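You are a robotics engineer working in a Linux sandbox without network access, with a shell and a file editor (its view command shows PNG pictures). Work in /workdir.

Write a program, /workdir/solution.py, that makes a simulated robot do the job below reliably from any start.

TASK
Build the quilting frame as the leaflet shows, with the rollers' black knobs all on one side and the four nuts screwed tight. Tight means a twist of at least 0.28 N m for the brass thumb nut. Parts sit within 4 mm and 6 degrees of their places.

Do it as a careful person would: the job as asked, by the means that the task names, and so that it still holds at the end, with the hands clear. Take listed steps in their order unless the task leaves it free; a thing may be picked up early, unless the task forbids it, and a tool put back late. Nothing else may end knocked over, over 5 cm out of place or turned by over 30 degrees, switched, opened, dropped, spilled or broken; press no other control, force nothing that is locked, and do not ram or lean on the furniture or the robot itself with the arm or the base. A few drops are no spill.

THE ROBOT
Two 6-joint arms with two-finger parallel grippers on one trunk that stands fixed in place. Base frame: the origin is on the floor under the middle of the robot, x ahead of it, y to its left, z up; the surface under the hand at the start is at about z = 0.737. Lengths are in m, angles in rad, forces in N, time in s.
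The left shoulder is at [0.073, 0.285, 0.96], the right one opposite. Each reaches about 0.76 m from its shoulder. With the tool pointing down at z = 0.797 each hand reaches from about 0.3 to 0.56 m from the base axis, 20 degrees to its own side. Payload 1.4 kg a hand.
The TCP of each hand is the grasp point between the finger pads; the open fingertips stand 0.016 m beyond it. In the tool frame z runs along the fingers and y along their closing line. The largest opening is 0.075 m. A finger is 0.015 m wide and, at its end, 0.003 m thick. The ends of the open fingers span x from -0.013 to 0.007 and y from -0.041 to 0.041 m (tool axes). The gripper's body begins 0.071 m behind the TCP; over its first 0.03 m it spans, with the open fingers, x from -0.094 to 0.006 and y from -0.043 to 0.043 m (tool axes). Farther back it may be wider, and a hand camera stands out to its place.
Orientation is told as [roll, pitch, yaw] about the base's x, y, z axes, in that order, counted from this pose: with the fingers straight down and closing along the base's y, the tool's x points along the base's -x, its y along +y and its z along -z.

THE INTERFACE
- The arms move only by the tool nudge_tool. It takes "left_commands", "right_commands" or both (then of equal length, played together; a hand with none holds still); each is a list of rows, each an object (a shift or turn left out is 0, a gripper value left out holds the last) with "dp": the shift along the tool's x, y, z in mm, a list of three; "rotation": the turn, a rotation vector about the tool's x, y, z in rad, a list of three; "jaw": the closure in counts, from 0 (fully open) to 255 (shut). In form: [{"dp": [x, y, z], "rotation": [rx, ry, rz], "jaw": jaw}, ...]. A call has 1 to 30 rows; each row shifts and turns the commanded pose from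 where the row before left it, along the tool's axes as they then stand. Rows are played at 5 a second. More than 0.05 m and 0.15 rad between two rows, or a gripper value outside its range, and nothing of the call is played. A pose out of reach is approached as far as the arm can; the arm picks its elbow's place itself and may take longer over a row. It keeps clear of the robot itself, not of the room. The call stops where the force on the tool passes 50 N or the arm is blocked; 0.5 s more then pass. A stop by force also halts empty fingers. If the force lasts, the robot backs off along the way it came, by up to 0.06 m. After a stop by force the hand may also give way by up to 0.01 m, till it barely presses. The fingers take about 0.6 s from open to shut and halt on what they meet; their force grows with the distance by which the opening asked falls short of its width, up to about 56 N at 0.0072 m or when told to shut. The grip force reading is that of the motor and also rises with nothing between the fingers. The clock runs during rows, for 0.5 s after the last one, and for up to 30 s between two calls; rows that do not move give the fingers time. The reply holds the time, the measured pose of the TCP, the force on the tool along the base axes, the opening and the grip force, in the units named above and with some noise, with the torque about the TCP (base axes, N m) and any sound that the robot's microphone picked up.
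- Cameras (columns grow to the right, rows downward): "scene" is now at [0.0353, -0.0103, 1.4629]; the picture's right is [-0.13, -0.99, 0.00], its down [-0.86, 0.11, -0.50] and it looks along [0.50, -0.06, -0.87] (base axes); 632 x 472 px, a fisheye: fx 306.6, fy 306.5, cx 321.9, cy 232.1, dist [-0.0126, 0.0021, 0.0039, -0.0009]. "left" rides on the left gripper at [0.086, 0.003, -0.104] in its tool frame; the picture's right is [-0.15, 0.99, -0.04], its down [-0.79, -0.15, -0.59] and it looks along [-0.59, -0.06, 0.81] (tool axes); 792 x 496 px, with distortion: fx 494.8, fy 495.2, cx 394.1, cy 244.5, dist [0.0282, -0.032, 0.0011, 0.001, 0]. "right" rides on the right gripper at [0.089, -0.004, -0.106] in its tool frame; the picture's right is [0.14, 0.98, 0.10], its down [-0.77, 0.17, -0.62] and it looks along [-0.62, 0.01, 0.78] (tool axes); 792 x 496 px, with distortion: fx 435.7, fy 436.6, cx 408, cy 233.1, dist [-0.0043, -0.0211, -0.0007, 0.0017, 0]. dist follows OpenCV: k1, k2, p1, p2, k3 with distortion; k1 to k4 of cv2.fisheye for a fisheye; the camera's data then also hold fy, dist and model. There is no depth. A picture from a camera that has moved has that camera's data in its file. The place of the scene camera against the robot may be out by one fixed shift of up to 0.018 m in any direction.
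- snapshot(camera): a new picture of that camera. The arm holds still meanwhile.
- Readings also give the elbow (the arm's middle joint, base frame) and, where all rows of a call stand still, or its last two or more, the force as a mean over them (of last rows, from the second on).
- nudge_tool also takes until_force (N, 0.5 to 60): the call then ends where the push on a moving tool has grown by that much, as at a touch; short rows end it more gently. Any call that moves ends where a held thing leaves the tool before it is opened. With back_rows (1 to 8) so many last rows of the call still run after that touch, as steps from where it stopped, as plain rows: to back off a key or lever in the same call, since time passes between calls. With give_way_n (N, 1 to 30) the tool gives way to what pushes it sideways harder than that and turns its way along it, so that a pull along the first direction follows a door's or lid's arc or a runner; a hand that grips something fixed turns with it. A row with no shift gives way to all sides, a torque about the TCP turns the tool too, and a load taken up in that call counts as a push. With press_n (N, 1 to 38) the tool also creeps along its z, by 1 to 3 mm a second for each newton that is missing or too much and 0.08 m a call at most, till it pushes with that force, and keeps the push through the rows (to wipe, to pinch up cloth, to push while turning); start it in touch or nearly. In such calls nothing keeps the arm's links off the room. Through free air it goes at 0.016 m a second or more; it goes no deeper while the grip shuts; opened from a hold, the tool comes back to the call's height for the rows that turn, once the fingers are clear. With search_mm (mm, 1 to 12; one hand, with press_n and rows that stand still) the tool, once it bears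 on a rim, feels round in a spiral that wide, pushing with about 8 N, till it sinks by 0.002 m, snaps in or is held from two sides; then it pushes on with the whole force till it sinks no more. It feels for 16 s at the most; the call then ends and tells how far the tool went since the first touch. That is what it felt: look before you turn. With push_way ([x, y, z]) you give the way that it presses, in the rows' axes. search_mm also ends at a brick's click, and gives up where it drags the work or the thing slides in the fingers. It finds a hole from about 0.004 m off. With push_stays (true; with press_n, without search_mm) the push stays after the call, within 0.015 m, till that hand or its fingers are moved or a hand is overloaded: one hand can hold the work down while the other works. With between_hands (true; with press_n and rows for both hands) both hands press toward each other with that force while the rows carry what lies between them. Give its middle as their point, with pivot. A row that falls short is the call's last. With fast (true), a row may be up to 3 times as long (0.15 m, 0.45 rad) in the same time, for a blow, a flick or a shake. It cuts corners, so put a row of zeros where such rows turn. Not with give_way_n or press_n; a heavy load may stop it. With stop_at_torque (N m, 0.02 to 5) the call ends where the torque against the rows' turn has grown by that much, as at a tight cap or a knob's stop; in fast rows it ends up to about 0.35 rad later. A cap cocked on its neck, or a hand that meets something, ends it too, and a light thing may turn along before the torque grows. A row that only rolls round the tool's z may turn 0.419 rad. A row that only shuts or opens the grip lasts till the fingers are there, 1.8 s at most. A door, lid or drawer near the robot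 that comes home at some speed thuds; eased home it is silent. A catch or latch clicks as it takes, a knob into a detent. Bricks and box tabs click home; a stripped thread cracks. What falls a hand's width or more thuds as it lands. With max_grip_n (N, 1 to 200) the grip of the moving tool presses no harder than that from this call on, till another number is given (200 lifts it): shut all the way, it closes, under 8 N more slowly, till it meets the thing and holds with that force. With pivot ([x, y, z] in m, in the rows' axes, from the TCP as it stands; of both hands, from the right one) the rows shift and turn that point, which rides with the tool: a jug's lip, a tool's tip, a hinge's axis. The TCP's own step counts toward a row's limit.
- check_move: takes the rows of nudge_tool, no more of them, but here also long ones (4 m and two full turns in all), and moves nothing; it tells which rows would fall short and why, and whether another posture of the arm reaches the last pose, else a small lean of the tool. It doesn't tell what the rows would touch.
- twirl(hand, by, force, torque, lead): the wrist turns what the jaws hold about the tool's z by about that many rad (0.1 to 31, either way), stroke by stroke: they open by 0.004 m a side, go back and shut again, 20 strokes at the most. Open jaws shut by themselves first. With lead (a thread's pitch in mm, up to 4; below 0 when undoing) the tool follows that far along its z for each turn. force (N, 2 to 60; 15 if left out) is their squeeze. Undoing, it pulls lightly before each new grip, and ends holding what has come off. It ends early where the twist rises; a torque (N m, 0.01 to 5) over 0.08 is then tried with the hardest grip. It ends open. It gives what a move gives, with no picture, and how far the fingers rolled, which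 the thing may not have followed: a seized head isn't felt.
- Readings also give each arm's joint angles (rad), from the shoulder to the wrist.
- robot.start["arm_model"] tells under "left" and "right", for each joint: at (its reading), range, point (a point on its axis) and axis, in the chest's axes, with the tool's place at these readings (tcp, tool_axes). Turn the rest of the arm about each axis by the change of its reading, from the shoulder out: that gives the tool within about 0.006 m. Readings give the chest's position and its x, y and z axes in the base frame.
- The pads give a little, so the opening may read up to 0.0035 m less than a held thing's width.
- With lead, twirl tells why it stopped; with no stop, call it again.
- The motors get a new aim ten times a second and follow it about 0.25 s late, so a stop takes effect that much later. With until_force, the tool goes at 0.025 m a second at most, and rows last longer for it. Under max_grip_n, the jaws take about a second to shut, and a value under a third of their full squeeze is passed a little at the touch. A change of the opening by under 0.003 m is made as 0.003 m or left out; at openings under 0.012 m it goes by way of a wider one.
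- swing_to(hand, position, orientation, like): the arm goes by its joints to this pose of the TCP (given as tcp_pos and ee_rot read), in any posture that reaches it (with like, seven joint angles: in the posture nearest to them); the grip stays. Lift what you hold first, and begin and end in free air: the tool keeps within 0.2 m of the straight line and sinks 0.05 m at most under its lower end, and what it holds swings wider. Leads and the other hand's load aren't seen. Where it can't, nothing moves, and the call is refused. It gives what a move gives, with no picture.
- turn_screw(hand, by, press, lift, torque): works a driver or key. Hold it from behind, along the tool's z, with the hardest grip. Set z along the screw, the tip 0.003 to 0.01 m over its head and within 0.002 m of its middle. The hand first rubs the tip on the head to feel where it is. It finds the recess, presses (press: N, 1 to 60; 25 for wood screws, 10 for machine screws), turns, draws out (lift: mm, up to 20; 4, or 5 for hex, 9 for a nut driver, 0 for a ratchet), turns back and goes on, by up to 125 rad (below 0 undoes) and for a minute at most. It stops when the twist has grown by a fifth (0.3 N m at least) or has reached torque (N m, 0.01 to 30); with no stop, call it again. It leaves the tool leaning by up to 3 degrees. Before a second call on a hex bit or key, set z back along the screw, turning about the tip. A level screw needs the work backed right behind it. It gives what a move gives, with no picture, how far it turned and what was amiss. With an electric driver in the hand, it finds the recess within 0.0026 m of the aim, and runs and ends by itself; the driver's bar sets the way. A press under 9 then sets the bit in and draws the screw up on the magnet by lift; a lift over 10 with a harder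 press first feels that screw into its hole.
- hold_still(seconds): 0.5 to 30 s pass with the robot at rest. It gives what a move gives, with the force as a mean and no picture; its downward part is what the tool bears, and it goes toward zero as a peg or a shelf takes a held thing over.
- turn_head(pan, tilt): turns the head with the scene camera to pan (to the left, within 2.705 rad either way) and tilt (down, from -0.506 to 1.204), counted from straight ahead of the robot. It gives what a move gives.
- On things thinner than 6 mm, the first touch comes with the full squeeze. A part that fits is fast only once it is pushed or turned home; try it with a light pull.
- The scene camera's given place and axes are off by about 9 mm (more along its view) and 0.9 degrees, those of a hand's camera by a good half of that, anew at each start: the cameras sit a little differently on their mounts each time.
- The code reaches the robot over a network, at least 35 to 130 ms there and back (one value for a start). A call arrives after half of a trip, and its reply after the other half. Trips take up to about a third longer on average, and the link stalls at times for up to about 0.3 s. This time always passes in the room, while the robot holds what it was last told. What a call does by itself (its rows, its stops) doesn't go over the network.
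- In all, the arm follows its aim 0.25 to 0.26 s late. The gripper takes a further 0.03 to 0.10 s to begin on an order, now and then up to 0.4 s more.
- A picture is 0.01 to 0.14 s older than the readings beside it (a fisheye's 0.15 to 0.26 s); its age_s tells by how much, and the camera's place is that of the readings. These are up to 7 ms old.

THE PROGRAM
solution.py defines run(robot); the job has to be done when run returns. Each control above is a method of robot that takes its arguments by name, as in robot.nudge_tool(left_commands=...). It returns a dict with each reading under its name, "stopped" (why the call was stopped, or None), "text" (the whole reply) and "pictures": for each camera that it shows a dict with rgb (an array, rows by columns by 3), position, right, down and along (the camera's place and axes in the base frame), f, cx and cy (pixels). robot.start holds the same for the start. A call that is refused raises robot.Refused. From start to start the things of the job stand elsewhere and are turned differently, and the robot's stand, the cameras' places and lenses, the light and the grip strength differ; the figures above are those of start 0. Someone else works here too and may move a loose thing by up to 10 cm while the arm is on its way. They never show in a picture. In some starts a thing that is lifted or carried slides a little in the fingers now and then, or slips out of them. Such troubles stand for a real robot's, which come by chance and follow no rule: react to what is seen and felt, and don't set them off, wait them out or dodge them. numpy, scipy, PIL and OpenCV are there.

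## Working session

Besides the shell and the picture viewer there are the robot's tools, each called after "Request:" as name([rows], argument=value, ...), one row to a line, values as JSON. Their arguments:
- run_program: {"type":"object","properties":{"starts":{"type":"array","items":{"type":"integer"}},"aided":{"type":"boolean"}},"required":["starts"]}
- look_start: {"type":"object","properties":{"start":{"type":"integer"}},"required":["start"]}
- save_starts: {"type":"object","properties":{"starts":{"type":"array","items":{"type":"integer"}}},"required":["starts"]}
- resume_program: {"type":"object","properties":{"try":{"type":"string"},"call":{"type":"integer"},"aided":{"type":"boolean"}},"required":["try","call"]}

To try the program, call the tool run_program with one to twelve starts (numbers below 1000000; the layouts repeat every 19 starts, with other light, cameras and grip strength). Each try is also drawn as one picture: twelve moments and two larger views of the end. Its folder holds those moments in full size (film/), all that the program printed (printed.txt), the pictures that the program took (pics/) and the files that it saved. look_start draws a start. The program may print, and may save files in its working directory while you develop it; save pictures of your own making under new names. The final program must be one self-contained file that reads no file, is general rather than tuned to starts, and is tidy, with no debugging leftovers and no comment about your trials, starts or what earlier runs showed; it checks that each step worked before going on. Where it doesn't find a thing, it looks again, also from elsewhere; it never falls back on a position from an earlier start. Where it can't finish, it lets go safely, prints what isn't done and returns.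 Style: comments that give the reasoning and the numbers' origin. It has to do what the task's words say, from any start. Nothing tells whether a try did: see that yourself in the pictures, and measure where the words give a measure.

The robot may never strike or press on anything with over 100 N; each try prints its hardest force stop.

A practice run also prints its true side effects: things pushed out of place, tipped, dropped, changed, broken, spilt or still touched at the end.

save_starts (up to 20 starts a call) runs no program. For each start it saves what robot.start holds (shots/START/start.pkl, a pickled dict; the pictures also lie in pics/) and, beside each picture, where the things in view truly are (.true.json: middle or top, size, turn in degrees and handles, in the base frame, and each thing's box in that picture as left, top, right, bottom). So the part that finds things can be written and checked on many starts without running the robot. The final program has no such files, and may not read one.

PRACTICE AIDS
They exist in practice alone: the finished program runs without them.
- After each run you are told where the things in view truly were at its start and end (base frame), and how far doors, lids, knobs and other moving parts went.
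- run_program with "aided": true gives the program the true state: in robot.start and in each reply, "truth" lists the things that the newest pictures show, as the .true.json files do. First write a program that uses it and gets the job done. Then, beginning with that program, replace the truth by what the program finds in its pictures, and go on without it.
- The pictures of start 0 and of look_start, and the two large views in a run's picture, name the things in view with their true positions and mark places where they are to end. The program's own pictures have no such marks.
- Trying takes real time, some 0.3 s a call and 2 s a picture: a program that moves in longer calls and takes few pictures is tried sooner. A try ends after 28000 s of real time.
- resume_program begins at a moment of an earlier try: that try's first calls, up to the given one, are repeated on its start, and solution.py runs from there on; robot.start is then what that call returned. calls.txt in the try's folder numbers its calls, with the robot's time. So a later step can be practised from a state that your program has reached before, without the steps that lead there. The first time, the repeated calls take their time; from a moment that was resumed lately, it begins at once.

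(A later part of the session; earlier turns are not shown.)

```bash
cd /workdir && sed -n 1,400p src/g_job.py
```

```text
def frame_places(base):
    """The leaflet's steps.  Within a step the far places come first: the hand then never has
    to reach over what it has built."""
    def place(kind, x, y, z, entry, supports=(), yaw=0.0):
        return Place(kind, base, flat(np.array([x, y, z]) * MM, yaw), entry, supports)

    sides, rail_top = (SOCKET_Y, -SOCKET_Y), LEG_BODY + RAIL_HEIGHT
    legs = [place('leg', x, y, 0, TENON) for x in (SOCKET_X, -SOCKET_X) for y in sides]
    rails = [place('rail', 0, y, LEG_BODY + RAIL_HEIGHT / 2, STUD, legs[i::2]) for i, y in enumerate(sides)]
    rollers = [place('roller', k * NOTCH_PITCH, 0, rail_top - NOTCH_DEPTH + AXLE / 2, 19, rails, -np.pi / 2)
               for k in (1, 0, -1)]
    keepers = [place('keeper', 0, y, rail_top + KEEPER_HEIGHT / 2, STUD - RAIL_HEIGHT, legs[i::2])
               for i, y in enumerate(sides)]
    nuts = [place('nut', *leg.relative[:2, 3] / MM, LEG_BODY + STUD + NUT_HEIGHT / 2 - NUT_ENTRY, NUT_ENTRY, [leg])
            for leg in legs]
    return legs + rails + rollers + keepers + nuts


def holder_places(board):
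    """Where the legs and the rollers wait."""
    rack = [[k * RACK_PITCH, RACK_Y, RACK_HEIGHT] for k in np.arange(-1.5, 2)]
    cradle = [[CRADLE_X, CRADLE_Y + k * CRADLE_PITCH, CRADLE_AXIS] for k in (-1, 0, 1)]
    return [Place(kind, board, flat(np.array(point) * MM))
            for kind, points in (('leg', rack), ('roller', cradle)) for point in points]


# How many degrees short of lying upright, or on its side, a part may be let go and still fall
# that way: some 12 to 20 less than its section's tipping angle.
SHORT_OF_FLAT = dict(keeper=[46], rail=[22, 32], nut=[45, 10])
TWIST = .4  # N m: the 0.28 that is asked, and enough to spare for the reading's error


class Lowering:
    """Brings a held part down into its place.  The wrist is far too soft to slide a part that
    bears on a rim, so after a miss the part is lifted and aimed anew."""
    HOVER = .003  # over a rim: heights are known to about 1 mm, and corrections err by as much

    def __init__(self, world, arm, place, symmetry, look):
        self.world, self.arm, self.part, self.look = world, arm, arm.held, look
        self.place, self.symmetry, self.entry = place, symmetry, place.entry * world.mm
        self.end = -EZ * TENON * world.mm * (place.kind == 'leg')  # the point that has to fit
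        self.holes = np.outer([-1, 1], EX) * SOCKET_X * world.mm * (place.kind in BARS and place.entry > 0)
        self.rim, self.first_held = self.entry, self.part.relative

    def seat(self):
        return self.world.where(self.place) @ self.symmetry

    def above(self, height):
        """The hand's pose with the part so high over its seat."""
        return shifted(self.seat() @ inverse(self.part.relative), height * EZ)

    def height(self):
        """Over the seat; of a bar at the higher hole, as one hole may take and the other miss."""
        M = self.arm.true_pose(self.arm.q) @ self.part.relative
        return (apply(M, self.holes) - apply(self.seat(), self.holes))[:, 2].max()

    def swing(self):
        """How the part's end moves for each radian of the shoulder."""
        return self.arm.jacobian(self.arm.q, apply(self.part.relative, self.end))[:3, 1]

    def aim(self, aside):
        """Hover where the shoulder alone will bring the end to the middle of its opening."""
        yaw = dict(leg=15, nut=200).get(self.part.kind, 6)
        for _ in range(3):
            self.look()
            before, slant = self.arm.q, self.swing() / self.swing()[2]
            goal = shifted(self.above(self.rim), aside + self.HOVER * slant)
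            self.arm.settle(goal, apply(self.part.relative, self.end), (.5, .5, 1.3, 20, 20, yaw), 5, slant)
            if self.arm.q is before:
                break

    def dip(self, height):
        """Down by the shoulder alone: friction keeps the other joints exactly where they are,
        whereas a straight move strays by a millimetre or two."""
        step = np.eye(6)[1] * (height - self.height()) / self.swing()[2]
        self.arm.follow([self.arm.q + step / 2, self.arm.q + step], 0 * EZ)
        print('      dip', round(self.height() * 1000, 1))

    def lower(self):
        """Straight down in stages, till the part stays behind."""
        while True:
            goal = max(self.height() - .009, -.003)
            self.arm.move(self.above(goal), .004, -EZ * bool(self.entry))
            print('      lower', round(goal * 1000, 1), round(self.height() * 1000, 1))
            if goal == -.003 or self.height() > goal + .005:
                return

    def wiggle(self, radius, push):
        """A push with a small spiral and some twisting slips a part off a rounded edge."""
        M, path = self.above(self.height()), []
        for i, share in enumerate([*np.linspace(0, 1, 21), .6, .2, 0]):
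            offset = share * radius * turn(i * np.pi / 4 * EZ)[:, 0]
            twist = share * 10 * radius * np.sin(i * 1.2) * EZ
            path.append(self.arm.reach(shifted(turned(M, twist, self.seat()[:3, 3]), offset), .01))
        self.arm.follow([q for q in path if q is not None] or [self.arm.q], -push * EZ)
        print('      wiggled', round(self.height() * 1000, 1))

    def insert(self, attempts):
        """Returns whether the part got home, or so near that it will fall the rest of the way."""
        home = np.clip(self.entry / 4, .002, .005) + .002 * self.holes.any()
        for attempt in attempts:
            if self.rim < self.entry:  # it is in, but binds
                self.wiggle(.004, 4)
            else:
                # A picture can be a millimetre out, so later tries go round the aim.
                aside = turn(2.4 * attempt * EZ)[:, 0] * (attempt > 1) * (.5 + attempt / 10) * MM
                self.arm.move(self.above(self.rim + self.HOVER + MM), .004, 0 * EZ if attempt else None)
                self.aim(aside)
                self.dip(self.rim - .005)
                if self.height() > max(self.rim - .004, home):
                    self.wiggle(.004, 3)
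            if self.height() < min(self.rim, self.entry - .003):
                self.lower()
            self.look(loaded=True)
            print('      seen', round(self.height() * 1000, 1))
            if self.height() < home:
                return True
            self.rim = self.height() if self.height() < self.entry - .004 else max(self.height(), self.entry)
            self.world.loosen(self.world.base, spread(.5, 0, 0, .2))
            if norm(difference(self.part.relative, self.first_held)[3:]) > 12 * DEG:
                break  # it has swung between the pads so far that the hand's way must be planned anew
        return False


class Screwing:
    """Turns a nut with the fingers: the hand swings round the stud, opens and swings back.
    The robot's own twirl would need the hand upright, which the far studs do not allow."""

    def __init__(self, world, planner, place):
        self.world, self.planner, self.place, self.nut = world, planner, place, place.part
        self.arm, self.tilt, self.first, self.last = planner.strokes(self.nut, self.seat())
        self.middle = self.yaw = (self.first + self.last) / 2
        self.unseen = np.inf  # how far the nut has been turned since the last picture

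    def seat(self):
        return shifted(self.world.where(self.place), -THREAD * self.world.mm * EZ)

    def gap(self):
        return (self.nut.pose - self.seat())[2, 3]

    def hold(self, yaw):
        return self.planner.nut_grip(self.nut.pose, yaw, self.tilt)

    def swing(self, yaw, force=None):
        """Round the stud to a yaw; returns the torque that is read about the vertical."""
        yaws = np.linspace(self.yaw, yaw, int(abs(yaw - self.yaw) / .125) + 2)[1:]
        path = [self.arm.reach(self.hold(y), .01) for y in yaws]
        if any(q is None for q in path):
            raise Trouble('a nut has got out of reach')
        self.arm.follow(path, force)
        self.yaw = yaw
        return self.arm.value('moment')[2]

    def grasp(self, yaw, force):
        w, arm = self.world, self.arm
        self.swing(yaw)
        for _ in range(3):
            if self.unseen > 150 * DEG:
                w.loosen(w.base, spread(.4, 0, 0, .1))  # it creeps on the mat
                w.look(arm)
                self.unseen = 0.0
            arm.settle(self.hold(yaw), PADS, (1.8, 1.8, 1.8, 40, 40, 80), tries=3)
            arm.jaws(0, force)
            if -.004 < arm.opening - NUT_DIAMETER * w.mm < .002:
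                return
            arm.jaws(NUT_OPENING)
            self.unseen = np.inf
        raise Trouble('the grip missed a nut on its stud')

    def stroke(self, push):
        """The gentle grip lets the pads slide before they drag the frame, and at the seat.  There
        they roll off the nut after 70 degrees or more, so the last millimetre's strokes are shorter."""
        lead = PITCH * MM / (2 * np.pi)
        angle = min(self.first - self.last, 60 * DEG + max(0, self.gap() - .9 * MM) / lead)
        self.grasp(self.middle + angle / 2, 12)
        try:
            self.swing(self.middle - angle / 2, -push * EZ)
        finally:
            if self.arm.opening < .015 and self.gap() < .002:  # they did roll off, so it is at its seat
                self.world.put(self.nut, self.world.base, self.seat(), spread(.35, .15, .05, 0))
        self.arm.jaws(NUT_OPENING)
        self.unseen += angle
        sunk = lead * angle
        self.nut.relative = shifted(self.nut.relative, -EZ * np.clip(self.gap(), 0, sunk))
        self.world.loosen(self.nut, spread(0, .4 * sunk / MM, 0, 0))
        self.world.refresh()
        return sunk

    def tighten(self, force):
        """A short, firm stroke in steps of 5 degrees, each of which adds about 0.07 N m.  Returns
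        the twist reached: the torque read, less the joints' friction as felt with open jaws."""
        yaws = self.middle + np.arange(25, -26, -5) * DEG
        yaws = yaws[(yaws < self.first + DEG) & (yaws > self.last - DEG)]
        self.swing(yaws[0])
        friction = np.median([self.swing(yaw) for yaw in yaws[2::2]])
        self.unseen = np.inf
        self.grasp(yaws[0], force)
        twists = [0.0]
        for yaw in yaws[1:]:
            twists.append(self.swing(yaw, 0 * EZ) - friction)
            if sorted(twists)[-2] > TWIST:  # twice, as one reading may be a stray
                break
        print('      twist', force, round(friction, 2), np.round(twists, 2).tolist(), 'gap', round(self.gap() * 1000, 1))
        self.arm.follow([self.arm.q], 0 * EZ)
        self.arm.jaws(NUT_OPENING)
        return sorted(twists)[-2]

    def run_down(self):
        """Gently to the seat, and one stroke more."""
        left = self.gap()
        for i in itertools.count():
            seated = self.gap() < .3 * MM or left < -1.5 * MM
            left -= self.stroke(3 if i < 2 else 1)  # a push of 3 N starts the thread
            print('      stroke', i, round(self.gap() * 1000, 1), round(left * 1000, 1))
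            if seated:
                break
        if self.gap() > .002:
            raise Trouble('a nut is stuck above its seat')

    def make_tight(self):
        for force in (40, 200, 200):
            twist = self.tighten(force)
            if twist > TWIST:
                break
            if twist < TWIST / 3:  # not at the seat yet
                for _ in range(3):
                    self.stroke(1)
        if twist < TWIST - .05:
            raise Trouble(f'a nut took a twist of only {twist:.2f} N m')
        if self.gap() > .002:
            raise Trouble('a nut is stuck above its seat')
        self.place.tight = True


class Builder:
    """The job itself.  Each step looks before it acts, and checks what came of it."""

    def __init__(self, robot):
        self.link = Link(robot)
        self.world = World(self.link)
        self.places, self.holders = frame_places(self.world.base), holder_places(self.world.board)
        self.finder, self.planner = Finder(self.world, self.holders + self.places), Planner(self.world)
        self.grip = self.watcher = None

    # --- getting about
    def park(self, arm):
        """Out to the side, where the arm hides nothing from the head camera.  Not with a part,
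        which would fall to the floor if it slipped there."""
        w, goal = self.world, tool_pose([.25, .5 * arm.side, .99], .8 * arm.side)
        if not arm.held and norm(arm.pose[:3, 3] - goal[:3, 3]) > .04:
            blind = w.board.relative is None  # at the start the hands are above everything
            arm.follow(self.planner.eased(arm, [arm.q, arm.reach(goal)]) if blind else self.planner.way(arm, goal))
            arm.anchor()  # rows are relative, so their small errors add up
            w.refresh()

    def travel(self, arm, goal):
        self.watcher = None
        self.world.refresh()
        self.park(self.world.other(arm))
        arm.follow(self.planner.way(arm, goal))
        self.world.refresh()

    def rise(self, arm, height, step=.008):
        """Straight up; where the arm is too short for that, up and back along the fingers."""
        start = arm.true_pose(arm.q)
        for share in (0, .3, .7):
            path = arm.line(shifted(start, height * unit(EZ - share * 3 * start[:3, 2])), step)
            if path:
                break
        else:
            path = self.planner.eased(arm, [arm.q, self.planner.raised(arm, arm.q, start, start[2, 3] + height, 0)])
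        arm.follow(path)
        self.world.refresh()

    def sight(self, point, stances):
        """Bring a hand to the best of some stances (cost, arm, yaw from its heading, tilt, camera's
        height over the board) that shows a point below the fingertips.  Returns its arm, or None."""
        w, options = self.world, []
        for cost, arm, yaw, tilt, height in stances:
            out = point[:2] - arm.foot
            M = tool_pose(0 * EZ, np.arctan2(out[1], out[0]) + yaw, tilt)
            ray = M[:3, :3] @ [-.44, 0, .9]
            eye = point + ray / ray[2] * (w.board.pose[2, 3] + height - point[2])
            M = shifted(M, eye - apply(M, arm.camera[:3, 3]))
            hidden = cast(w.known() + [DECK_SCREEN], eye, [point - eye])[0][0] < .88
            options.append((cost + self.planner.strain(arm, M, 0) + 2 * hidden, arm, M))
        for cost, arm, M in sorted(options, key=by_cost):
            if cost < np.inf:
                self.park(w.other(arm))
                if self.planner.hand_gap(arm, arm.reach(M), M, .075) > .02:
                    with contextlib.suppress(NoWay):
                        self.travel(arm, M)
                        if arm.opening < .07:
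                            arm.jaws(.075)
                        return arm
        return None

    def view(self, point, suspects=None, swing=0.0, arms=None):
        """Look down at a point with a free hand's camera; with the head's if none gets there."""
        arm = self.sight(point, [((yaw - swing) ** 2 / 2 + tilt + 2 * norm(point[:2] - arm.foot), arm, yaw, tilt, .32)
                                 for arm in arms or self.world.arms if not arm.held
                                 for yaw in np.arange(-1.2, 1.3, .4) for tilt in (-.15, .1, .35)])
        return self.world.look(arm, suspects) if arm else self.overview(suspects)

    def watch(self, holder):
        """A hand's own camera cannot tell how a long part has swung toward it between the pads.
        So let the other hand look along the closing line; returns its arm, or None."""
        arm, point = self.world.other(holder), holder.held.pose[:3, 3]
        out, line = point[:2] - arm.foot, holder.pose[:2, 1] * np.sign(holder.pose[1, 1] * holder.side)
        best = np.arctan2(line[1], line[0]) - np.arctan2(out[1], out[0])
        level = point[2] - self.world.board.pose[2, 3]
        stances = itertools.product(np.arange(-.9, 1, .15), (.4, .55, .7), (.15, .19, .23))
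        return self.sight(point, [(2 * off ** 2 + 4 * height + tilt, arm, best + off, tilt, level + height)
                                  for off, tilt, height in stances])

    def stand_back(self):
        """Both arms out of the way, so that what is planned next does not depend on them."""
        for arm in sorted(self.world.arms, key=lambda arm: arm is not self.watcher):
            self.park(arm)
        self.watcher = None
        self.planner.memo.clear()

    def overview(self, suspects=None):
        self.stand_back()
        return self.world.look(None, suspects)

    # --- finding
    def survey(self):
        """Find the board, then what stands in its holders, then the loose parts."""
        w = self.world
        self.stand_back()
        for pan, tilt in ((0, 1.05), (.3, .95), (-.3, .95), (0, 1.2)):
            self.link.call('turn_head', pan=pan, tilt=tilt)
            picture = w.snapshot()
            if self.finder.board(picture):
                break
        else:
            raise Trouble('the project board is not to be seen')
        for leg, hole in zip(w.missing('leg'), self.holders):
            w.put(leg, w.board, w.where(hole), spread(.6, .3, .2, 2))
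        for arm, y in itertools.product(w.arms[::-1], (.1, .33)):
            picture = self.view(apply(w.board.pose, [0, y * arm.side, 0]), arms=[arm])
        self.finder.seated(picture, 'roller')
        # A part that stays unknown may be bumped into, or have another laid on it.
        for swing in (0, .6, -.6):
            kinds = [kind for kind in ('keeper', 'rail', 'nut', 'roller') if w.missing(kind)]
            self.seek(kinds, 1, swing, tumbled=['roller'])

    def loose(self, kind):
        return [b for b in self.world.known(kind) if all(place.part is not b for place in self.places)]

    def seek(self, kinds, spare, swing=0.0, **options):
        """The head camera is too coarse to tell how a part lies: it only shows where to look
        with a hand.  spare: how many spots to try beyond the number of parts that are missing."""
        w, picture = self.world, self.overview() if kinds else None
        for kind, spots in [(kind, self.finder.proposals(picture, kind)) for kind in kinds]:
            tried, count = [], len(w.missing(kind)) + spare
            for point, _ in spots:
                fresh = all(norm(point - other) > .06 for other in tried) and not self.finder.explained(point)
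                if fresh and w.missing(kind) and len(tried) < count:
                    self.finder.parts(self.view(point, swing=swing), **options)
                    tried.append(point)

    def search(self, kind):
        """Look till a part of this kind is at hand: where one was last seen or else behind the leg
        rack, then where the head camera suggests, then all over the work area."""
        w = self.world
        last = next((b.pose[:2, 3] for b in w.missing(kind) if b.pose[2, 3]), apply(w.board.pose, [0, -.48, 0])[:2])
        spots = apply(w.board.pose, [[x, y, 0] for x in (0, -.18, .16) for y in np.arange(-.48, .5, .16)])
        spots = [np.r_[last, spots[0, 2]], None, *sorted(spots, key=lambda spot: norm(spot[:2] - last))]
        for swing, count, proof in ((0, 2, PROOF), (.7, 2, PROOF), (-.7, None, .7 * PROOF), (.4, None, .4 * PROOF)):
            for spot in spots[:count]:
                missing = w.missing(kind)
                # The first round is also for a part that is not needed yet, but may be in the way.
                if not missing or self.loose(kind) and swing:
                    return
                if spot is None:
                    self.seek([kind], 1 if self.loose(kind) else 3, swing, proof=proof, tumbled=[kind])
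                else:
                    self.finder.parts(self.view(spot, swing=swing), proof, [kind])
                for part in missing:
                    if part.parent and w.doubt(part) > 2 * MM:  # one picture does not tell how high it lies
                        self.examine(part, swing - np.copysign(1, swing))

    def examine(self, part, swing=0.0):
        """Look anew how a part lies; it counts as missing unless it shows."""
        self.finder.review(self.view(apply(part.pose, part.bounds[0]), {part: TUMBLE}, swing), part)
        if self.gone(part):
            self.world.forget(part)

    @staticmethod
    def gone(part):
        """Whether a part should have shown in the last picture, and did not."""
        return part.match < GOOD_MATCH - .05 and part.seen > 8

    def confirm(self, part, seek):
        """Raise unless a part showed in the last picture, or does from elsewhere within seek of
        where it is believed; it then counts as missing."""
        if part.match < GOOD_MATCH:
            self.view(part.pose[:3, 3], {self.world.base: SHOVE, part: seek}, swing=.4)
```

```bash
cd /workdir && cat dev/dbg.py dev/build.sh dev/stub.py; ls runs/037_start322 runs/037_start322/* | head -30
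```

```text
"""Development hooks: logging, overlays, checkpoints. Not part of the final program."""
import sys, os, pickle, time, glob
os.environ.setdefault('OPENBLAS_NUM_THREADS','1')
sys.path.insert(0,'/workdir/dev')
import sol
from sol import *
np.set_printoptions(precision=1,suppress=True,linewidth=170)
NAMES={'frame leg':'leg','notched rail':'rail','quilt roller':'roller','keeper bar':'keeper','brass thumb nut':'nut','frame base':'base','project board':'board'}
class Rec:
    def __init__(s,robot,n0=0):
        s.robot=robot; s.start=robot.start; s.Refused=robot.Refused; s.n=n0; s.truth=robot.start.get('truth')
        s.f=open('log.pkl','wb'); s.put('start',{},robot.start)
    def put(s,n,k,r):
        r=dict(r); r['pictures']={c:{a:b for a,b in p.items() if a!='rgb'} for c,p in r.get('pictures',{}).items()}
        pickle.dump((n,k,r),s.f); s.f.flush()
    def __getattr__(s,n):
        if n.startswith('__'): raise AttributeError(n)
        def f(**k):
            try: r=getattr(s.robot,n)(**k)
            except s.Refused as e: print('   REFUSED',n,e); raise
            s.n+=1; s.put(n,k,r); s.truth=r.get('truth',s.truth)
            ex=[l for l in r['text'].split('\n') if not l.startswith(('t:','left_','right_','chest','head pan','taken','left joints allow','right joints allow'))]
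            if ex or r['stopped']: print('   #%d %s:'%(s.n,n),r['stopped'],'|'.join(ex)[:400])
            return r
        return f
def overlay(w,pic,sc=1):
    scn=w.scenery(pic)
    E=Edges(pic,scn,[b for b in scn if b.kind not in ('arm','robot')])
    im=cv2.resize(pic.rgb[...,::-1].astype(np.uint8),None,fx=sc,fy=sc,interpolation=cv2.INTER_CUBIC)
    if len(E.pixels):
        o,wt=E.candidates(pic,4); _,bel=nearest_edges(o,wt,0*o[:,0],1.2)
        for p,b in zip(E.pixels,bel): cv2.circle(im,tuple((((p+.5)*sc-.5)*16).round().astype(int)),14,(0,255,0) if b>.4 else (0,0,255),-1,cv2.LINE_AA,4)
    return im[::-1,::-1].copy() if pic.arm else im
def dump(obj,link,f):
    r=link.robot; link.robot=None; b=getattr(obj[0],'builder',None)
    if b: keep=b.finder.newest,b.planner.memo; b.finder.newest,b.planner.memo=(None,None),{}
    try: pickle.dump(obj,open(f,'wb'))
    finally:
        link.robot=r
        if b: b.finder.newest,b.planner.memo=keep
_absorb=World.absorb
SAVE=[True]
def absorb(w,pic,*a,**k):
    n=getattr(w.link.robot,'n',0); name=pic.arm.name if pic.arm else 'scene'; t=time.process_time()
    if SAVE[0]:
        os.makedirs('dbg',exist_ok=True); rgb,tn,bl=pic.rgb,pic.tones,pic.blurs
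        pic.rgb=cv2.imencode('.jpg',rgb.astype(np.uint8),[1,98,cv2.IMWRITE_JPEG_SAMPLING_FACTOR,0x111111])[1]; pic.tones=None; pic.blurs={}
        dump((w,pic,a,k),w.link,'dbg/%04d.pkl'%n); pic.rgb,pic.tones,pic.blurs=rgb,tn,bl
    before={b:b.relative for b in w.known()}; h=pic.pose.copy()
    _absorb(w,pic,*a,**k)
    d=difference(pic.pose,h); s=''
    for b in w.known():
        if b.seen>6:
            e=difference(b.relative,before[b]); big=norm(e[:3])>.001 or norm(e[3:])>.017
            if big or b.match<.65 or isinstance(b.parent,Arm): s+=' %s%d:%.2f/%d'%(b.kind[:3],w.bodies.index(b),b.match,b.seen)+('%s%s'%(e[:3]*1000,e[3:]/DEG) if big else '')
    T=getattr(w.link.robot,'truth',None)
    if T and pic.arm and pic.arm.held: s+=' '+held_error(w,pic.arm.held,T)
    print('  look #%d %s cam %.1fmm %.2fdeg s=%.4f f=%.2f (%.1fs)'%(n,name,norm(d[:3])*1000,norm(d[3:])/DEG,w.scale,pic.arm.fingers.match if pic.arm else 0,time.process_time()-t),s)
    if SAVE[0]: cv2.imwrite('dbg/%04d.jpg'%n,overlay(w,pic),[1,88])
World.absorb=absorb
def loadlook(run,n):
    w,pic,a,k=pickle.load(open(rundir(run)+'/dbg/%04d.pkl'%n,'rb'))
    pic.rgb=cv2.imdecode(pic.rgb,1).astype(np.float32); pic.tones=tones_of(pic.rgb); SAVE[0]=False
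    for b in w.bodies: b.solids=SHAPES.get(b.kind,b.solids); b.__dict__.setdefault('marks',(0,0,0))
    for x in w.arms:
        x.fingers.__dict__.setdefault('marks',(0,0,0))
        if not hasattr(x,'leads'): x.leads,x.leads_P=LEADS.ravel(),np.diag(LEADS_SPREAD.ravel()**2)
    return w,pic,a,k
def from_truth(w,things):
    """rough start values from the truth, for experiments"""
    g={}
    for t in things: g.setdefault(NAMES[t['name']],[]).append(t)
    w.scale=g['roller'][0]['size'][0]/.302; yaw=g['roller'][0]['yaw']*DEG
    r=np.mean([t['centre'] for t in g['roller']],0); l=np.mean([t['centre'] for t in g['leg']],0); c=(r*395+l*338)/733; c[2]=g['nut'][0]['foot_top_z'][0]
    w.put(w.board,None,flat(c,yaw),spread(3,2,0,.7))
    w.put(w.base,w.board,w.on(w.board,flat([.035,0,.02])),spread(1,0,0,.5))
    for k in ('leg','rail','roller','keeper','nut'):
        for b,t in zip([b for b in w.bodies if b.kind==k],g[k]):
            p=np.array(t['centre'])
            if k=='leg': p[2]=c[2]+20*w.mm
            if k=='roller': p=p-turn(EZ*t['yaw']*DEG)[:,0]*4.5*w.mm
            w.put(b,w.board,flat(p,t['yaw']*DEG),spread(2,.5,0,1*(k!='nut')))
def compare(w,truth):
    out=[]
    for t in truth:
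        k=NAMES[t['name']]; off={'leg':51,'base':-10,'board':7}.get(k,0)
        ds=[apply(b.pose,[0,0,off*w.mm])-t['centre'] for b in w.known(k)]
        if ds: out.append('%s%s'%(k[:3],min(ds,key=norm)*1000))
    print('  vs truth',*out)
def resume(robot,run,n):
    w,pic,a,k=loadlook(run,n); w.link.robot=Rec(robot,n); w.absorb(pic,*a,**k); SAVE[0]=True
    return w,w.link.robot
OFF={'leg':[0,0,50.8],'base':[0,0,-10],'roller':[4.7,0,0]}
def held_error(w,h,T):
    def err(b):
        c=apply(b.pose,np.array(OFF.get(b.kind,[0,0,0]))*w.mm); ts=[t for t in T if NAMES.get(t['name'])==b.kind]
        if not ts: return None,None
        t=min(ts,key=lambda t:norm(c-t['centre'])); return (c-t['centre'])*1000,t
    e,t=err(h)
    if t is None: return ''
    refs=sorted([b for b in w.known()[1:] if b is not h],key=lambda b:norm(b.pose[:3,3]-h.pose[:3,3]))[:5]
    r=[x for x in (err(b)[0] for b in refs) if x is not None and norm(x)<15]
    return 'ERR%s tilt %s/%.1f'%(e-(np.mean(r[:3],0) if r else 0),t['tilt'],np.arccos(min(1,abs(h.pose[2,2])))/DEG)
def start(robot):
    b=Builder(Rec(robot)); b.world.builder=b; return b
def again(robot,run,n):
    w,r=resume(robot,run,n); return w.builder
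def rundir(run):
    return glob.glob('/workdir/runs/'+(run if isinstance(run,str) else '%03d_*'%run))[0]
def readlog(run):
    f=open(rundir(run)+'/log.pkl','rb'); L=[]
    while True:
        try: L.append(pickle.load(f))
        except EOFError: return L
def truth_at(run,n=None):
    """latest known truth of each thing (by clustering over the replies up to n)"""
    T=[]
    for _,_,r in readlog(run)[:n]:
        for t in r.get('truth') or []:
            if t['name'] in NAMES: T=[u for u in T if u['name']!=t['name'] or norm(np.subtract(u['centre'],t['centre']))>.015]+[t]
    return T
def to_world(w,T):
    """rigid map from true coordinates to the filter's, by legs and rollers"""
    A,B=[],[]
    for t in T:
        k=NAMES[t['name']]
        if k in ('leg','roller','nut'):
            c=min([apply(b.pose,np.array(OFF.get(k,[0,0,0]))*w.mm) for b in w.known(k)]+[np.zeros(3)],key=lambda c:norm(c-t['centre']))
            if norm(c-t['centre'])<.028: A.append(t['centre']); B.append(c)
    A,B=np.array(A),np.array(B); a,b=A-A.mean(0),B-B.mean(0)
    R=turn(EZ*np.arctan2((a[:,0]*b[:,1]-a[:,1]*b[:,0]).sum(),(a[:,:2]*b[:,:2]).sum()))
    return pose(R,B.mean(0)-R@A.mean(0))
def logged(run):
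    """send prints to a file, so that the tool's reply stays short"""
    def f(robot):
        out=sys.stdout; sys.stdout=open('log.txt','w',buffering=1); t=time.time()
        try: run(robot)
        except Exception:
            import traceback; e=traceback.format_exc(); print(e); print('! CRASH',e.strip().split('\n')[-1])
        finally:
            sys.stdout=out
            print(*[l.strip()[:110] for l in open('log.txt') if l.startswith(('Trying','Giving','Not done','The ','!'))][-12:],'real %.0f s, cpu %.0f s'%(time.time()-t,time.process_time()),sep='\n')
    return f
_init=Builder.__init__
def _binit(s,robot):
    _init(s,robot if isinstance(robot,Rec) else Rec(robot)); s.world.builder=s
Builder.__init__=_binit
#!/bin/bash
cd /workdir && cat src/[a-z]_*.py > dev/sol.py && python3 -m py_compile dev/sol.py
import sys; sys.path.insert(0,'/workdir/dev')
from dbg import *
run=logged(sol.run)
runs/037_start322:ls: cannot access 'runs/037_start322/*': No such file or directory
```

```bash
cd /workdir && sed -n 400,790p src/g_job.py
```

```text
            self.view(part.pose[:3, 3], {self.world.base: SHOVE, part: seek}, swing=.4)
        if self.gone(part):
            self.world.forget(part)
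            raise Trouble(f'a {part.kind} is not where it was expected')

    # --- taking and putting
    def choose(self, place):
        """Which part to take how, and where to: its place, or a spot for a change of grip.  Empty if
        there is no way.  What lies on the base goes first, before the frame is built over it."""
        parts = self.loose(place.kind)
        if not parts:
            raise Trouble(f'no {place.kind} is to be seen')
        self.stand_back()
        urgent = [part for part in parts if part.parent is self.world.base]
        return self.cheapest(urgent, place) or self.cheapest([part for part in parts if part not in urgent], place)

    def cheapest(self, parts, place):
        planner, goal = self.planner, self.world.where(place)[:3, 3]
        parts = sorted(parts, key=lambda b: norm(b.pose[:3, 3] - goal))
        best = (np.inf,)
        for part in parts:
            # A part that lies farther off is better kept for a place nearer to it.
            detour = 4 * (norm(part.pose[:3, 3] - goal) - norm(parts[0].pose[:3, 3] - goal))
            plan = planner.transfer(part, place, best[0] - detour) if best[0] > .5 else None
            if plan:
                best = (plan[0] + detour, *plan[1:], place, part)
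        for part in parts:
            if best[0] > 2:
                plan = planner.relay(part, place, self.relay_spots(part, place), best[0] - 1)
                best = (*plan, part) if plan else best
        return best[1:]

    def relay_spots(self, part, place):
        """Where a part can wait for a new grip: a leg in a free socket, a keeper bar on the rollers,
        anything on the mat.  What lies on a wrong face is also tipped over by a quarter turn."""
        w, spots = self.world, []
        upward = abs(part.pose[2, 2]) if part.kind == 'keeper' else 1 if part.kind == 'roller' else part.pose[2, 2]
        roll = np.arccos(round(.7 * upward))
        if part.kind == 'leg':
            roll = np.pi / 2 * (upward < UPRIGHT)
            spots += [Place('leg', w.base, socket.relative, socket.entry)
                      for socket in self.places[3::-1] if not socket.part and socket is not place]
        if part.kind == 'keeper':
            height = LEG_BODY + RAIL_HEIGHT - NOTCH_DEPTH + (AXLE + ROLLER_DIAMETER + KEEPER_HEIGHT) / 2
            spots.append(Place('keeper', w.base, flat([0, 0, height * MM])))
        arms = [min(w.arms, key=lambda arm: norm(arm.foot - M[:2, 3])) for M in (part.pose, w.where(place))]
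        ways = [] if part.kind == 'leg' and not roll else [(arms, roll, 0 * EX)]
        if roll and part.kind != 'leg':
            ways.insert(0, (arms[:1], roll - np.pi / 2, SHORT_OF_FLAT[part.kind][int(roll > 2)] * DEG * EX))
        if part.parent in w.arms and ways:  # if it has swung between the pads, it can go down end first
            ways += [([part.parent], roll, k * turn_of(self.grip.relative @ part.relative)) for k in (1, -1)]
        for way in ways:
            spots += itertools.islice(self.planner.free_spots(part, *way), 24 if roll else 10)
        return spots

    def shove(self, part):
        """Slide a part to where it can be gripped; False if that cannot be done."""
        w, plan = self.world, self.planner.shove(part)
        if not plan:
            return False
        _, arm, M, shift, notch = plan
        print('TAKE shove', part.kind, plan[0], arm.name, np.arccos(-M[2, 2]) / DEG, shift * 1000, notch)
        relative = inverse(part.pose) @ M
        arm.jaws(0, 12)
        self.approach(part, arm, relative, (.012, .004))
        arm.settle(shifted(part.pose @ relative, notch * .004 * EZ), PADS, (2, 2, 1.5, 40, 40, 40), tries=3)
        for goal in (part.pose @ relative, shifted(part.pose @ relative, shift)):
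            arm.move(goal, .005, -4 * EZ if notch else None)
        w.put(part, part.parent, shifted(part.pose, shift), SHOVE)
        w.forget(part)  # it may have turned or stayed behind
        self.rise(arm, .04)
        self.finder.parts(self.view(part.pose[:3, 3]))
        return True

    def approach(self, part, arm, relative, heights):
        """Come down on a pose on a part by way of some heights, looking before each."""
        w = self.world
        self.travel(arm, shifted(part.pose @ relative, .04 * EZ))
        for height in heights:
            before = part.pose
            picture = w.look(arm, {w.base: SHOVE, part: TUMBLE})
            if height == heights[0]:
                self.finder.review(picture, part)
            if self.gone(part):
                w.forget(part)
                raise Trouble(f'a {part.kind} is no longer where it was')
            if norm(difference(part.pose, before) * [1, 1, 1, .02, .02, .06]) > .008:
                raise Trouble(f'a {part.kind} has moved')
            goal = shifted(part.pose @ relative, height * EZ)
            if self.planner.hand_gap(arm, arm.q, part.pose @ relative, arm.opening, (part,), wary=False) < -.002:
                raise Trouble(f'there is less room round a {part.kind} than it seemed')
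            arm.move(goal, .007)
            if height == heights[0]:
                self.line_up(arm, goal)

    @staticmethod
    def line_up(arm, goal):
        """Before the fingertips go down beside a part: one that lands on it can flick it away."""
        if norm(arm.settle(goal, PADS, (1.6, 1.6, 3, 50, 50, 50), tries=4)[:3]) > .007:
            raise Trouble(f'the {arm.name} hand does not get where it should')

    def take(self, part, arm, grip):
        w = self.world
        self.planner.failed.append((part, grip))  # till the part is in the hand
        arm.jaws(grip.opening)
        self.approach(part, arm, grip.relative, (.016, .004))
        side = 1 if grip.opening - grip.width < .012 else 1.6
        miss = arm.settle(part.pose @ grip.relative, PADS, (side, side, 1, 25, 25, 25), tries=4)
        if norm(miss[:3]) > .005:
            raise Trouble(f'the hand does not get to a {part.kind}')
        # Shut gently first, so that the part is centred and not flicked away.
        arm.jaws(0, 12)
        arm.jaws(0)
        if not -.004 < arm.opening - grip.width < .002:
            arm.jaws(grip.opening)
            w.forget(part)
            raise Trouble(f'the grip missed a {part.kind}')
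        w.refresh()
        w.put(part, arm, self.squared(arm, part, grip), np.array([.8, .4, .8, 8 + 500 * grip.askew, 14, 8]) * 1e-3)
        arm.held, self.grip = self.planner.failed.pop()
        self.rise(arm, .025 + (STUD * w.mm if part.pose[2, 3] > w.base.pose[2, 3] + .06 else 0), .005)
        self.check_grip(arm)

    @staticmethod
    def squared(arm, part, grip):
        """A part's pose once the pads have centred it and turned it square to themselves."""
        relative, planned = inverse(arm.pose) @ part.pose, inverse(grip.relative)
        relative = turned(relative, np.cross(relative[:3, :3] @ grip.relative[:3, 1], EY), 0 * EZ)
        relative[1, 3] = planned[1, 3]
        return arm.pose @ relative

    def check_grip(self, arm, loaded=False, suspects=None):
        """See how the part sits in the fingers now."""
        w, part = self.world, arm.held
        if arm.opening < self.grip.width / 2:
            raise Trouble(f'a {part.kind} slipped out of the fingers')
        w.loosen(part, SLIP / 12)
        before, slips = w.save(), {part: SLIP, **(suspects or {})}
        if self.watcher:
            w.look(self.watcher, slips)
        picture = w.look(arm, suspects if self.watcher else slips, loaded)
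        if self.watcher and part.match < GOOD_MATCH - .1:  # the other hand took something behind it for the part
            w.restore(before)
            w.absorb(picture, slips, loaded)

    def put(self, arm, place):
        """Bring the held part over its place, lower it in, let go and see how it sits."""
        w, part = self.world, arm.held
        symmetry = self.planner.best_turn(arm, place, self.grip.opening)
        if symmetry is None:
            raise Trouble(f'a {part.kind} cannot be put down with this grip')
        work = Lowering(w, arm, place, symmetry, functools.partial(self.check_grip, arm))
        self.travel(arm, work.above(work.entry + .016))
        if place.entry and part.kind == 'leg':
            self.watcher = self.watch(arm)
        self.check_grip(arm, suspects={w.base: SHOVE})
        if not place.entry:
            work.lower()
        elif sum((b.match - .4) * b.seen for b in w.family(w.base)) < -3:
            raise Trouble('the base is no longer where it was')
        elif not work.insert([0]):
            if part.kind in BARS:  # a bar hides both studs from its hand's camera
                self.watcher = self.watch(arm)
            if not work.insert(range(1, 9)):
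                self.rise(arm, work.entry + .012 + np.ptp(apply(part.pose, work.holes)[:, 2]) - work.height(), .004)
                raise Trouble(f'a {part.kind} does not go in')
        self.let_go(arm, place)
        self.check_put(arm, part, place, symmetry)

    def let_go(self, arm, place):
        w, part = self.world, arm.held
        arm.follow([arm.q], 0 * EZ)  # takes the load off
        arm.jaws(self.grip.opening)
        arm.held = None
        w.put(part, place.parent, part.pose, TUMBLE)
        w.loosen(w.base, spread(1, 0, 0, .4))
        if place.landing is not place:
            # Out from under the part.  Should it come along on the lower pad, it is tipped off while low.
            arm.move(shifted(arm.pose, -.025 * arm.pose[:3, 2]), .005)
            arm.jaws(self.grip.opening + .006)
            M = arm.true_pose(arm.q)
            M = turned(M, .5 * np.cross(M[:3, 1], unit(M[:3, 1] * [1, 1, 0])), apply(M, PADS))
            if arm.line(M) and self.planner.hand_gap(arm, arm.q, M, arm.opening, (part,)) > 0:
                arm.move(M)
        self.rise(arm, .035)

    def check_put(self, arm, part, place, symmetry):
        """See whether a part has stayed where it was put; if that is in doubt, also from elsewhere."""
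        w, suspects = self.world, {self.world.base: SHOVE, part: TUMBLE}
        deviations = spread(.6, 1.5, .7, 2 * (part.kind == 'leg')) if place.entry else spread(2, .5, 0, 2)
        # What was felt to go home can hardly be elsewhere, even if it shows poorly, dark on dark.
        for second, least in enumerate((GOOD_MATCH, .35 if place.entry else GOOD_MATCH - .05)):
            w.put(part, place.parent, w.where(place.landing) @ symmetry, deviations)
            if second:
                self.view(part.pose[:3, 3], suspects, swing=.4)
            else:
                w.look(arm, suspects)
            there = part.match > least or second and part.seen < 8
            if there and (not place.entry or self.adopt(part, place)):
                return
        if not there:
            w.forget(part)
        raise Trouble(f'a {part.kind} does not sit right' if there else f'a {part.kind} is not where it was put')

    def adopt(self, part, place):
        """Whether a part sits in a place; the seat then tells its pose better than a picture does."""
        M = min(self.planner.goals(place), key=lambda M: norm(difference(part.pose, M)))
        if part.kind == 'nut':  # it may be anywhere down its thread
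            M = shifted(M, np.clip((part.pose - M)[2, 3], -THREAD * MM, 0) * EZ)
        axis = 0 if part.kind == 'roller' else 2
        print('      sits', difference(part.pose, M) * 1000, part.match) if norm((part.pose - M)[:3, 3]) < .03 else 0
        if norm((part.pose - M)[:3, 3]) > .0028 or norm((part.pose - M)[:3, axis]) > 2.5 * DEG:
            return False
        deviations = spread(.35, .8 if part.kind == 'nut' else .1, .05, 2 * (part.kind == 'leg'))
        self.world.put(part, place.parent, M, deviations)
        place.part = part
        return True

    # --- the steps
    def fill(self, place):
        for _ in range(5):
            if not self.holder():
                self.search(place.kind)
            if arm := self.holder():
                target = self.fitting(arm, [place]) or self.fitting(arm, self.relay_spots(arm.held, place))
                self.put(arm, target or place)
            elif any(self.adopt(part, place) for part in self.loose(place.kind)):
                return
            elif plan := self.choose(place):
                arm, grip, target, part = plan
                print('TAKE', part.kind, self.places.index(place), arm.name, target is place, np.arccos(-(part.pose @ grip.relative)[2, 2]) / DEG, grip.width)
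                self.take(part, arm, grip)
                self.put(arm, target)
            elif not any(self.shove(part) for part in self.loose(place.kind)):
                for part in self.loose(place.kind):  # perhaps they lie otherwise than it seemed
                    self.examine(part)
                raise Trouble(f'there is no way to get a {place.kind} to its place')
            if place.part:
                return
        raise Trouble(f'a {place.kind} does not get to its place')

    def holder(self):
        return next((arm for arm in self.world.arms if arm.held), None)

    def fitting(self, arm, places):
        """The first of some places at which a hand can put down what it holds."""
        return next((p for p in places if self.planner.best_turn(arm, p, self.grip.opening) is not None), None)

    def screw(self, place, firmly):
        w, nut = self.world, place.part
        for arm in w.arms:
            if norm(arm.pose[:3, 3] - nut.pose[:3, 3]) > .1:
                self.park(arm)
        work = Screwing(w, self.planner, place)
        print('SCREW', work.arm.name, np.array([work.tilt, work.first, work.last]) / DEG, work.gap())
        work.arm.jaws(NUT_OPENING)
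        self.travel(work.arm, shifted(work.hold(work.yaw), .02 * EZ))
        w.look(work.arm, {w.base: SHOVE})
        if nut.match < GOOD_MATCH - .1:
            place.part = None
            self.confirm(nut, spread(0, 4, 0, 0))
            place.part = nut
            self.travel(work.arm, shifted(work.hold(work.yaw), .02 * EZ))
            work.arm.jaws(NUT_OPENING)
        self.line_up(work.arm, shifted(work.hold(work.yaw), .018 * EZ))
        work.arm.move(work.hold(work.yaw), .005)
        if work.gap() > .6 * MM:
            work.run_down()
        if firmly:
            work.make_tight()
        self.rise(work.arm, .035)
        w.loosen(w.base, spread(1, 0, 0, .5))  # a firm twist can turn it a little
        w.look(work.arm, {w.base: SHOVE})

    def fit(self, place, firmly=False):
        if not place.part:
            self.fill(place)
        if place.kind == 'nut' and not place.tight:
            self.screw(place, firmly)

    def prepare(self):
        """A rail that no grip could take straight to its place is first laid ready, while no leg
        stands in the hand's way."""
        w, planner = self.world, self.planner
        places = [place for place in self.places if place.kind == 'rail']
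        self.empty_hands()
        for _ in range(5):
            self.search('rail')
            self.stand_back()
            before = w.save()
            for leg, socket in zip(w.known('leg'), self.places):
                w.put(leg, w.base, w.where(socket), np.zeros(6))
            rails = [rail for rail in w.known('rail') if not any(planner.transfer(rail, place) for place in places)]
            w.restore(before)
            self.stand_back()
            for rail in rails:
                place = places[int(apply(inverse(w.base.pose), rail.pose[:3, 3])[1] < .1)]
                plan = planner.relay(rail, place, self.relay_spots(rail, place), np.inf)
                if plan:
                    print('TAKE early', plan[0], plan[1].name, np.arccos(-(rail.pose @ plan[2].relative)[2, 2]) / DEG, plan[2].width)
                    self.take(rail, *plan[1:3])
                    self.put(plan[1], plan[3])
                if plan or self.shove(rail):
                    break
            else:
                return

    def recover(self):
        """After trouble: note what has fallen, get the hands clear, and see where board and base are."""
        w = self.world
        for arm in w.arms:
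            lost = arm.held and arm.opening < self.grip.width / 2
            if lost:
                w.forget(arm.held)
                arm.held = None
            if not arm.held and arm.value('grip_force') > 5:  # it stopped while it gripped something
                arm.jaws(arm.opening + .014)
            w.refresh()
            # What has slipped may still stand between the fingers: a leg in its rack is 0.14 m high.
            if lost and (short := w.board.pose[2, 3] + .175 - arm.pose[2, 3]) > .005:
                self.rise(arm, short)
            for _ in range(2):
                if self.planner.hand_gap(arm, arm.q, arm.pose, arm.opening, load=arm.held) < .01:
                    self.rise(arm, .035, .005)
        self.overview({w.board: spread(20, 0, 0, 3), w.base: spread(40, 0, 0, 8)})

    def persist(self, step, *arguments):
        """Try a step till it works, eight times at the most."""
        for attempt in itertools.count():
            try:
                if attempt and self.world.known():
                    self.recover()
                return step(*arguments)
            except Trouble as trouble:
                if attempt == 7:
                    raise
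                print(f'Trying again, as {trouble}.')

    def build(self):
        """The nuts get their firm twist last, when no loose part is left for the base to turn against."""
        self.persist(self.survey)
        try:
            self.persist(self.prepare)
        except Trouble as trouble:
            print(f'Going on with a rail not laid ready, as {trouble}.')
            self.persist(self.recover)
            self.persist(self.empty_hands)
        for place in self.places:
            self.persist(self.fit, place)
        for place in self.places[-4:]:
            self.persist(self.fit, place, True)

    def empty_hands(self):
        """Lay down what a hand still holds."""
        w, arm = self.world, self.holder()
        if arm:
            place = next(place for place in self.places if place.kind == arm.held.kind and not place.part)
            spot = self.fitting(arm, self.relay_spots(arm.held, place)[::-1])
            with contextlib.suppress(Trouble):
                if spot:
                    self.put(arm, spot)
        if arm and arm.held:  # no spot suits its grip: straight down onto whatever is there
            while self.planner.hand_gap(arm, arm.q, arm.pose, arm.opening, load=arm.held) > .006:
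                arm.move(shifted(arm.pose, -.006 * EZ))
                w.refresh()
            arm.jaws(self.grip.opening)
            w.put(arm.held, w.carrier(arm.held.pose), arm.held.pose, TUMBLE)
            arm.held = None
            self.rise(arm, .04)


def run(robot):
    builder = Builder(robot)
    try:
        builder.build()
    except Trouble as trouble:
        print(f'Giving up, as {trouble}.')
    try:
        builder.persist(builder.empty_hands)
        builder.persist(builder.stand_back)
    except Trouble as trouble:
        print(f'The hands may not be clear of the work, as {trouble}.')
    left = [f'{place.kind} {"tight" if place.part else "in place"}' for place in builder.places if not place.done]
    print('Not done: ' + ', '.join(left) + '.' if left else 'The frame is built and its four nuts are tight.')
```

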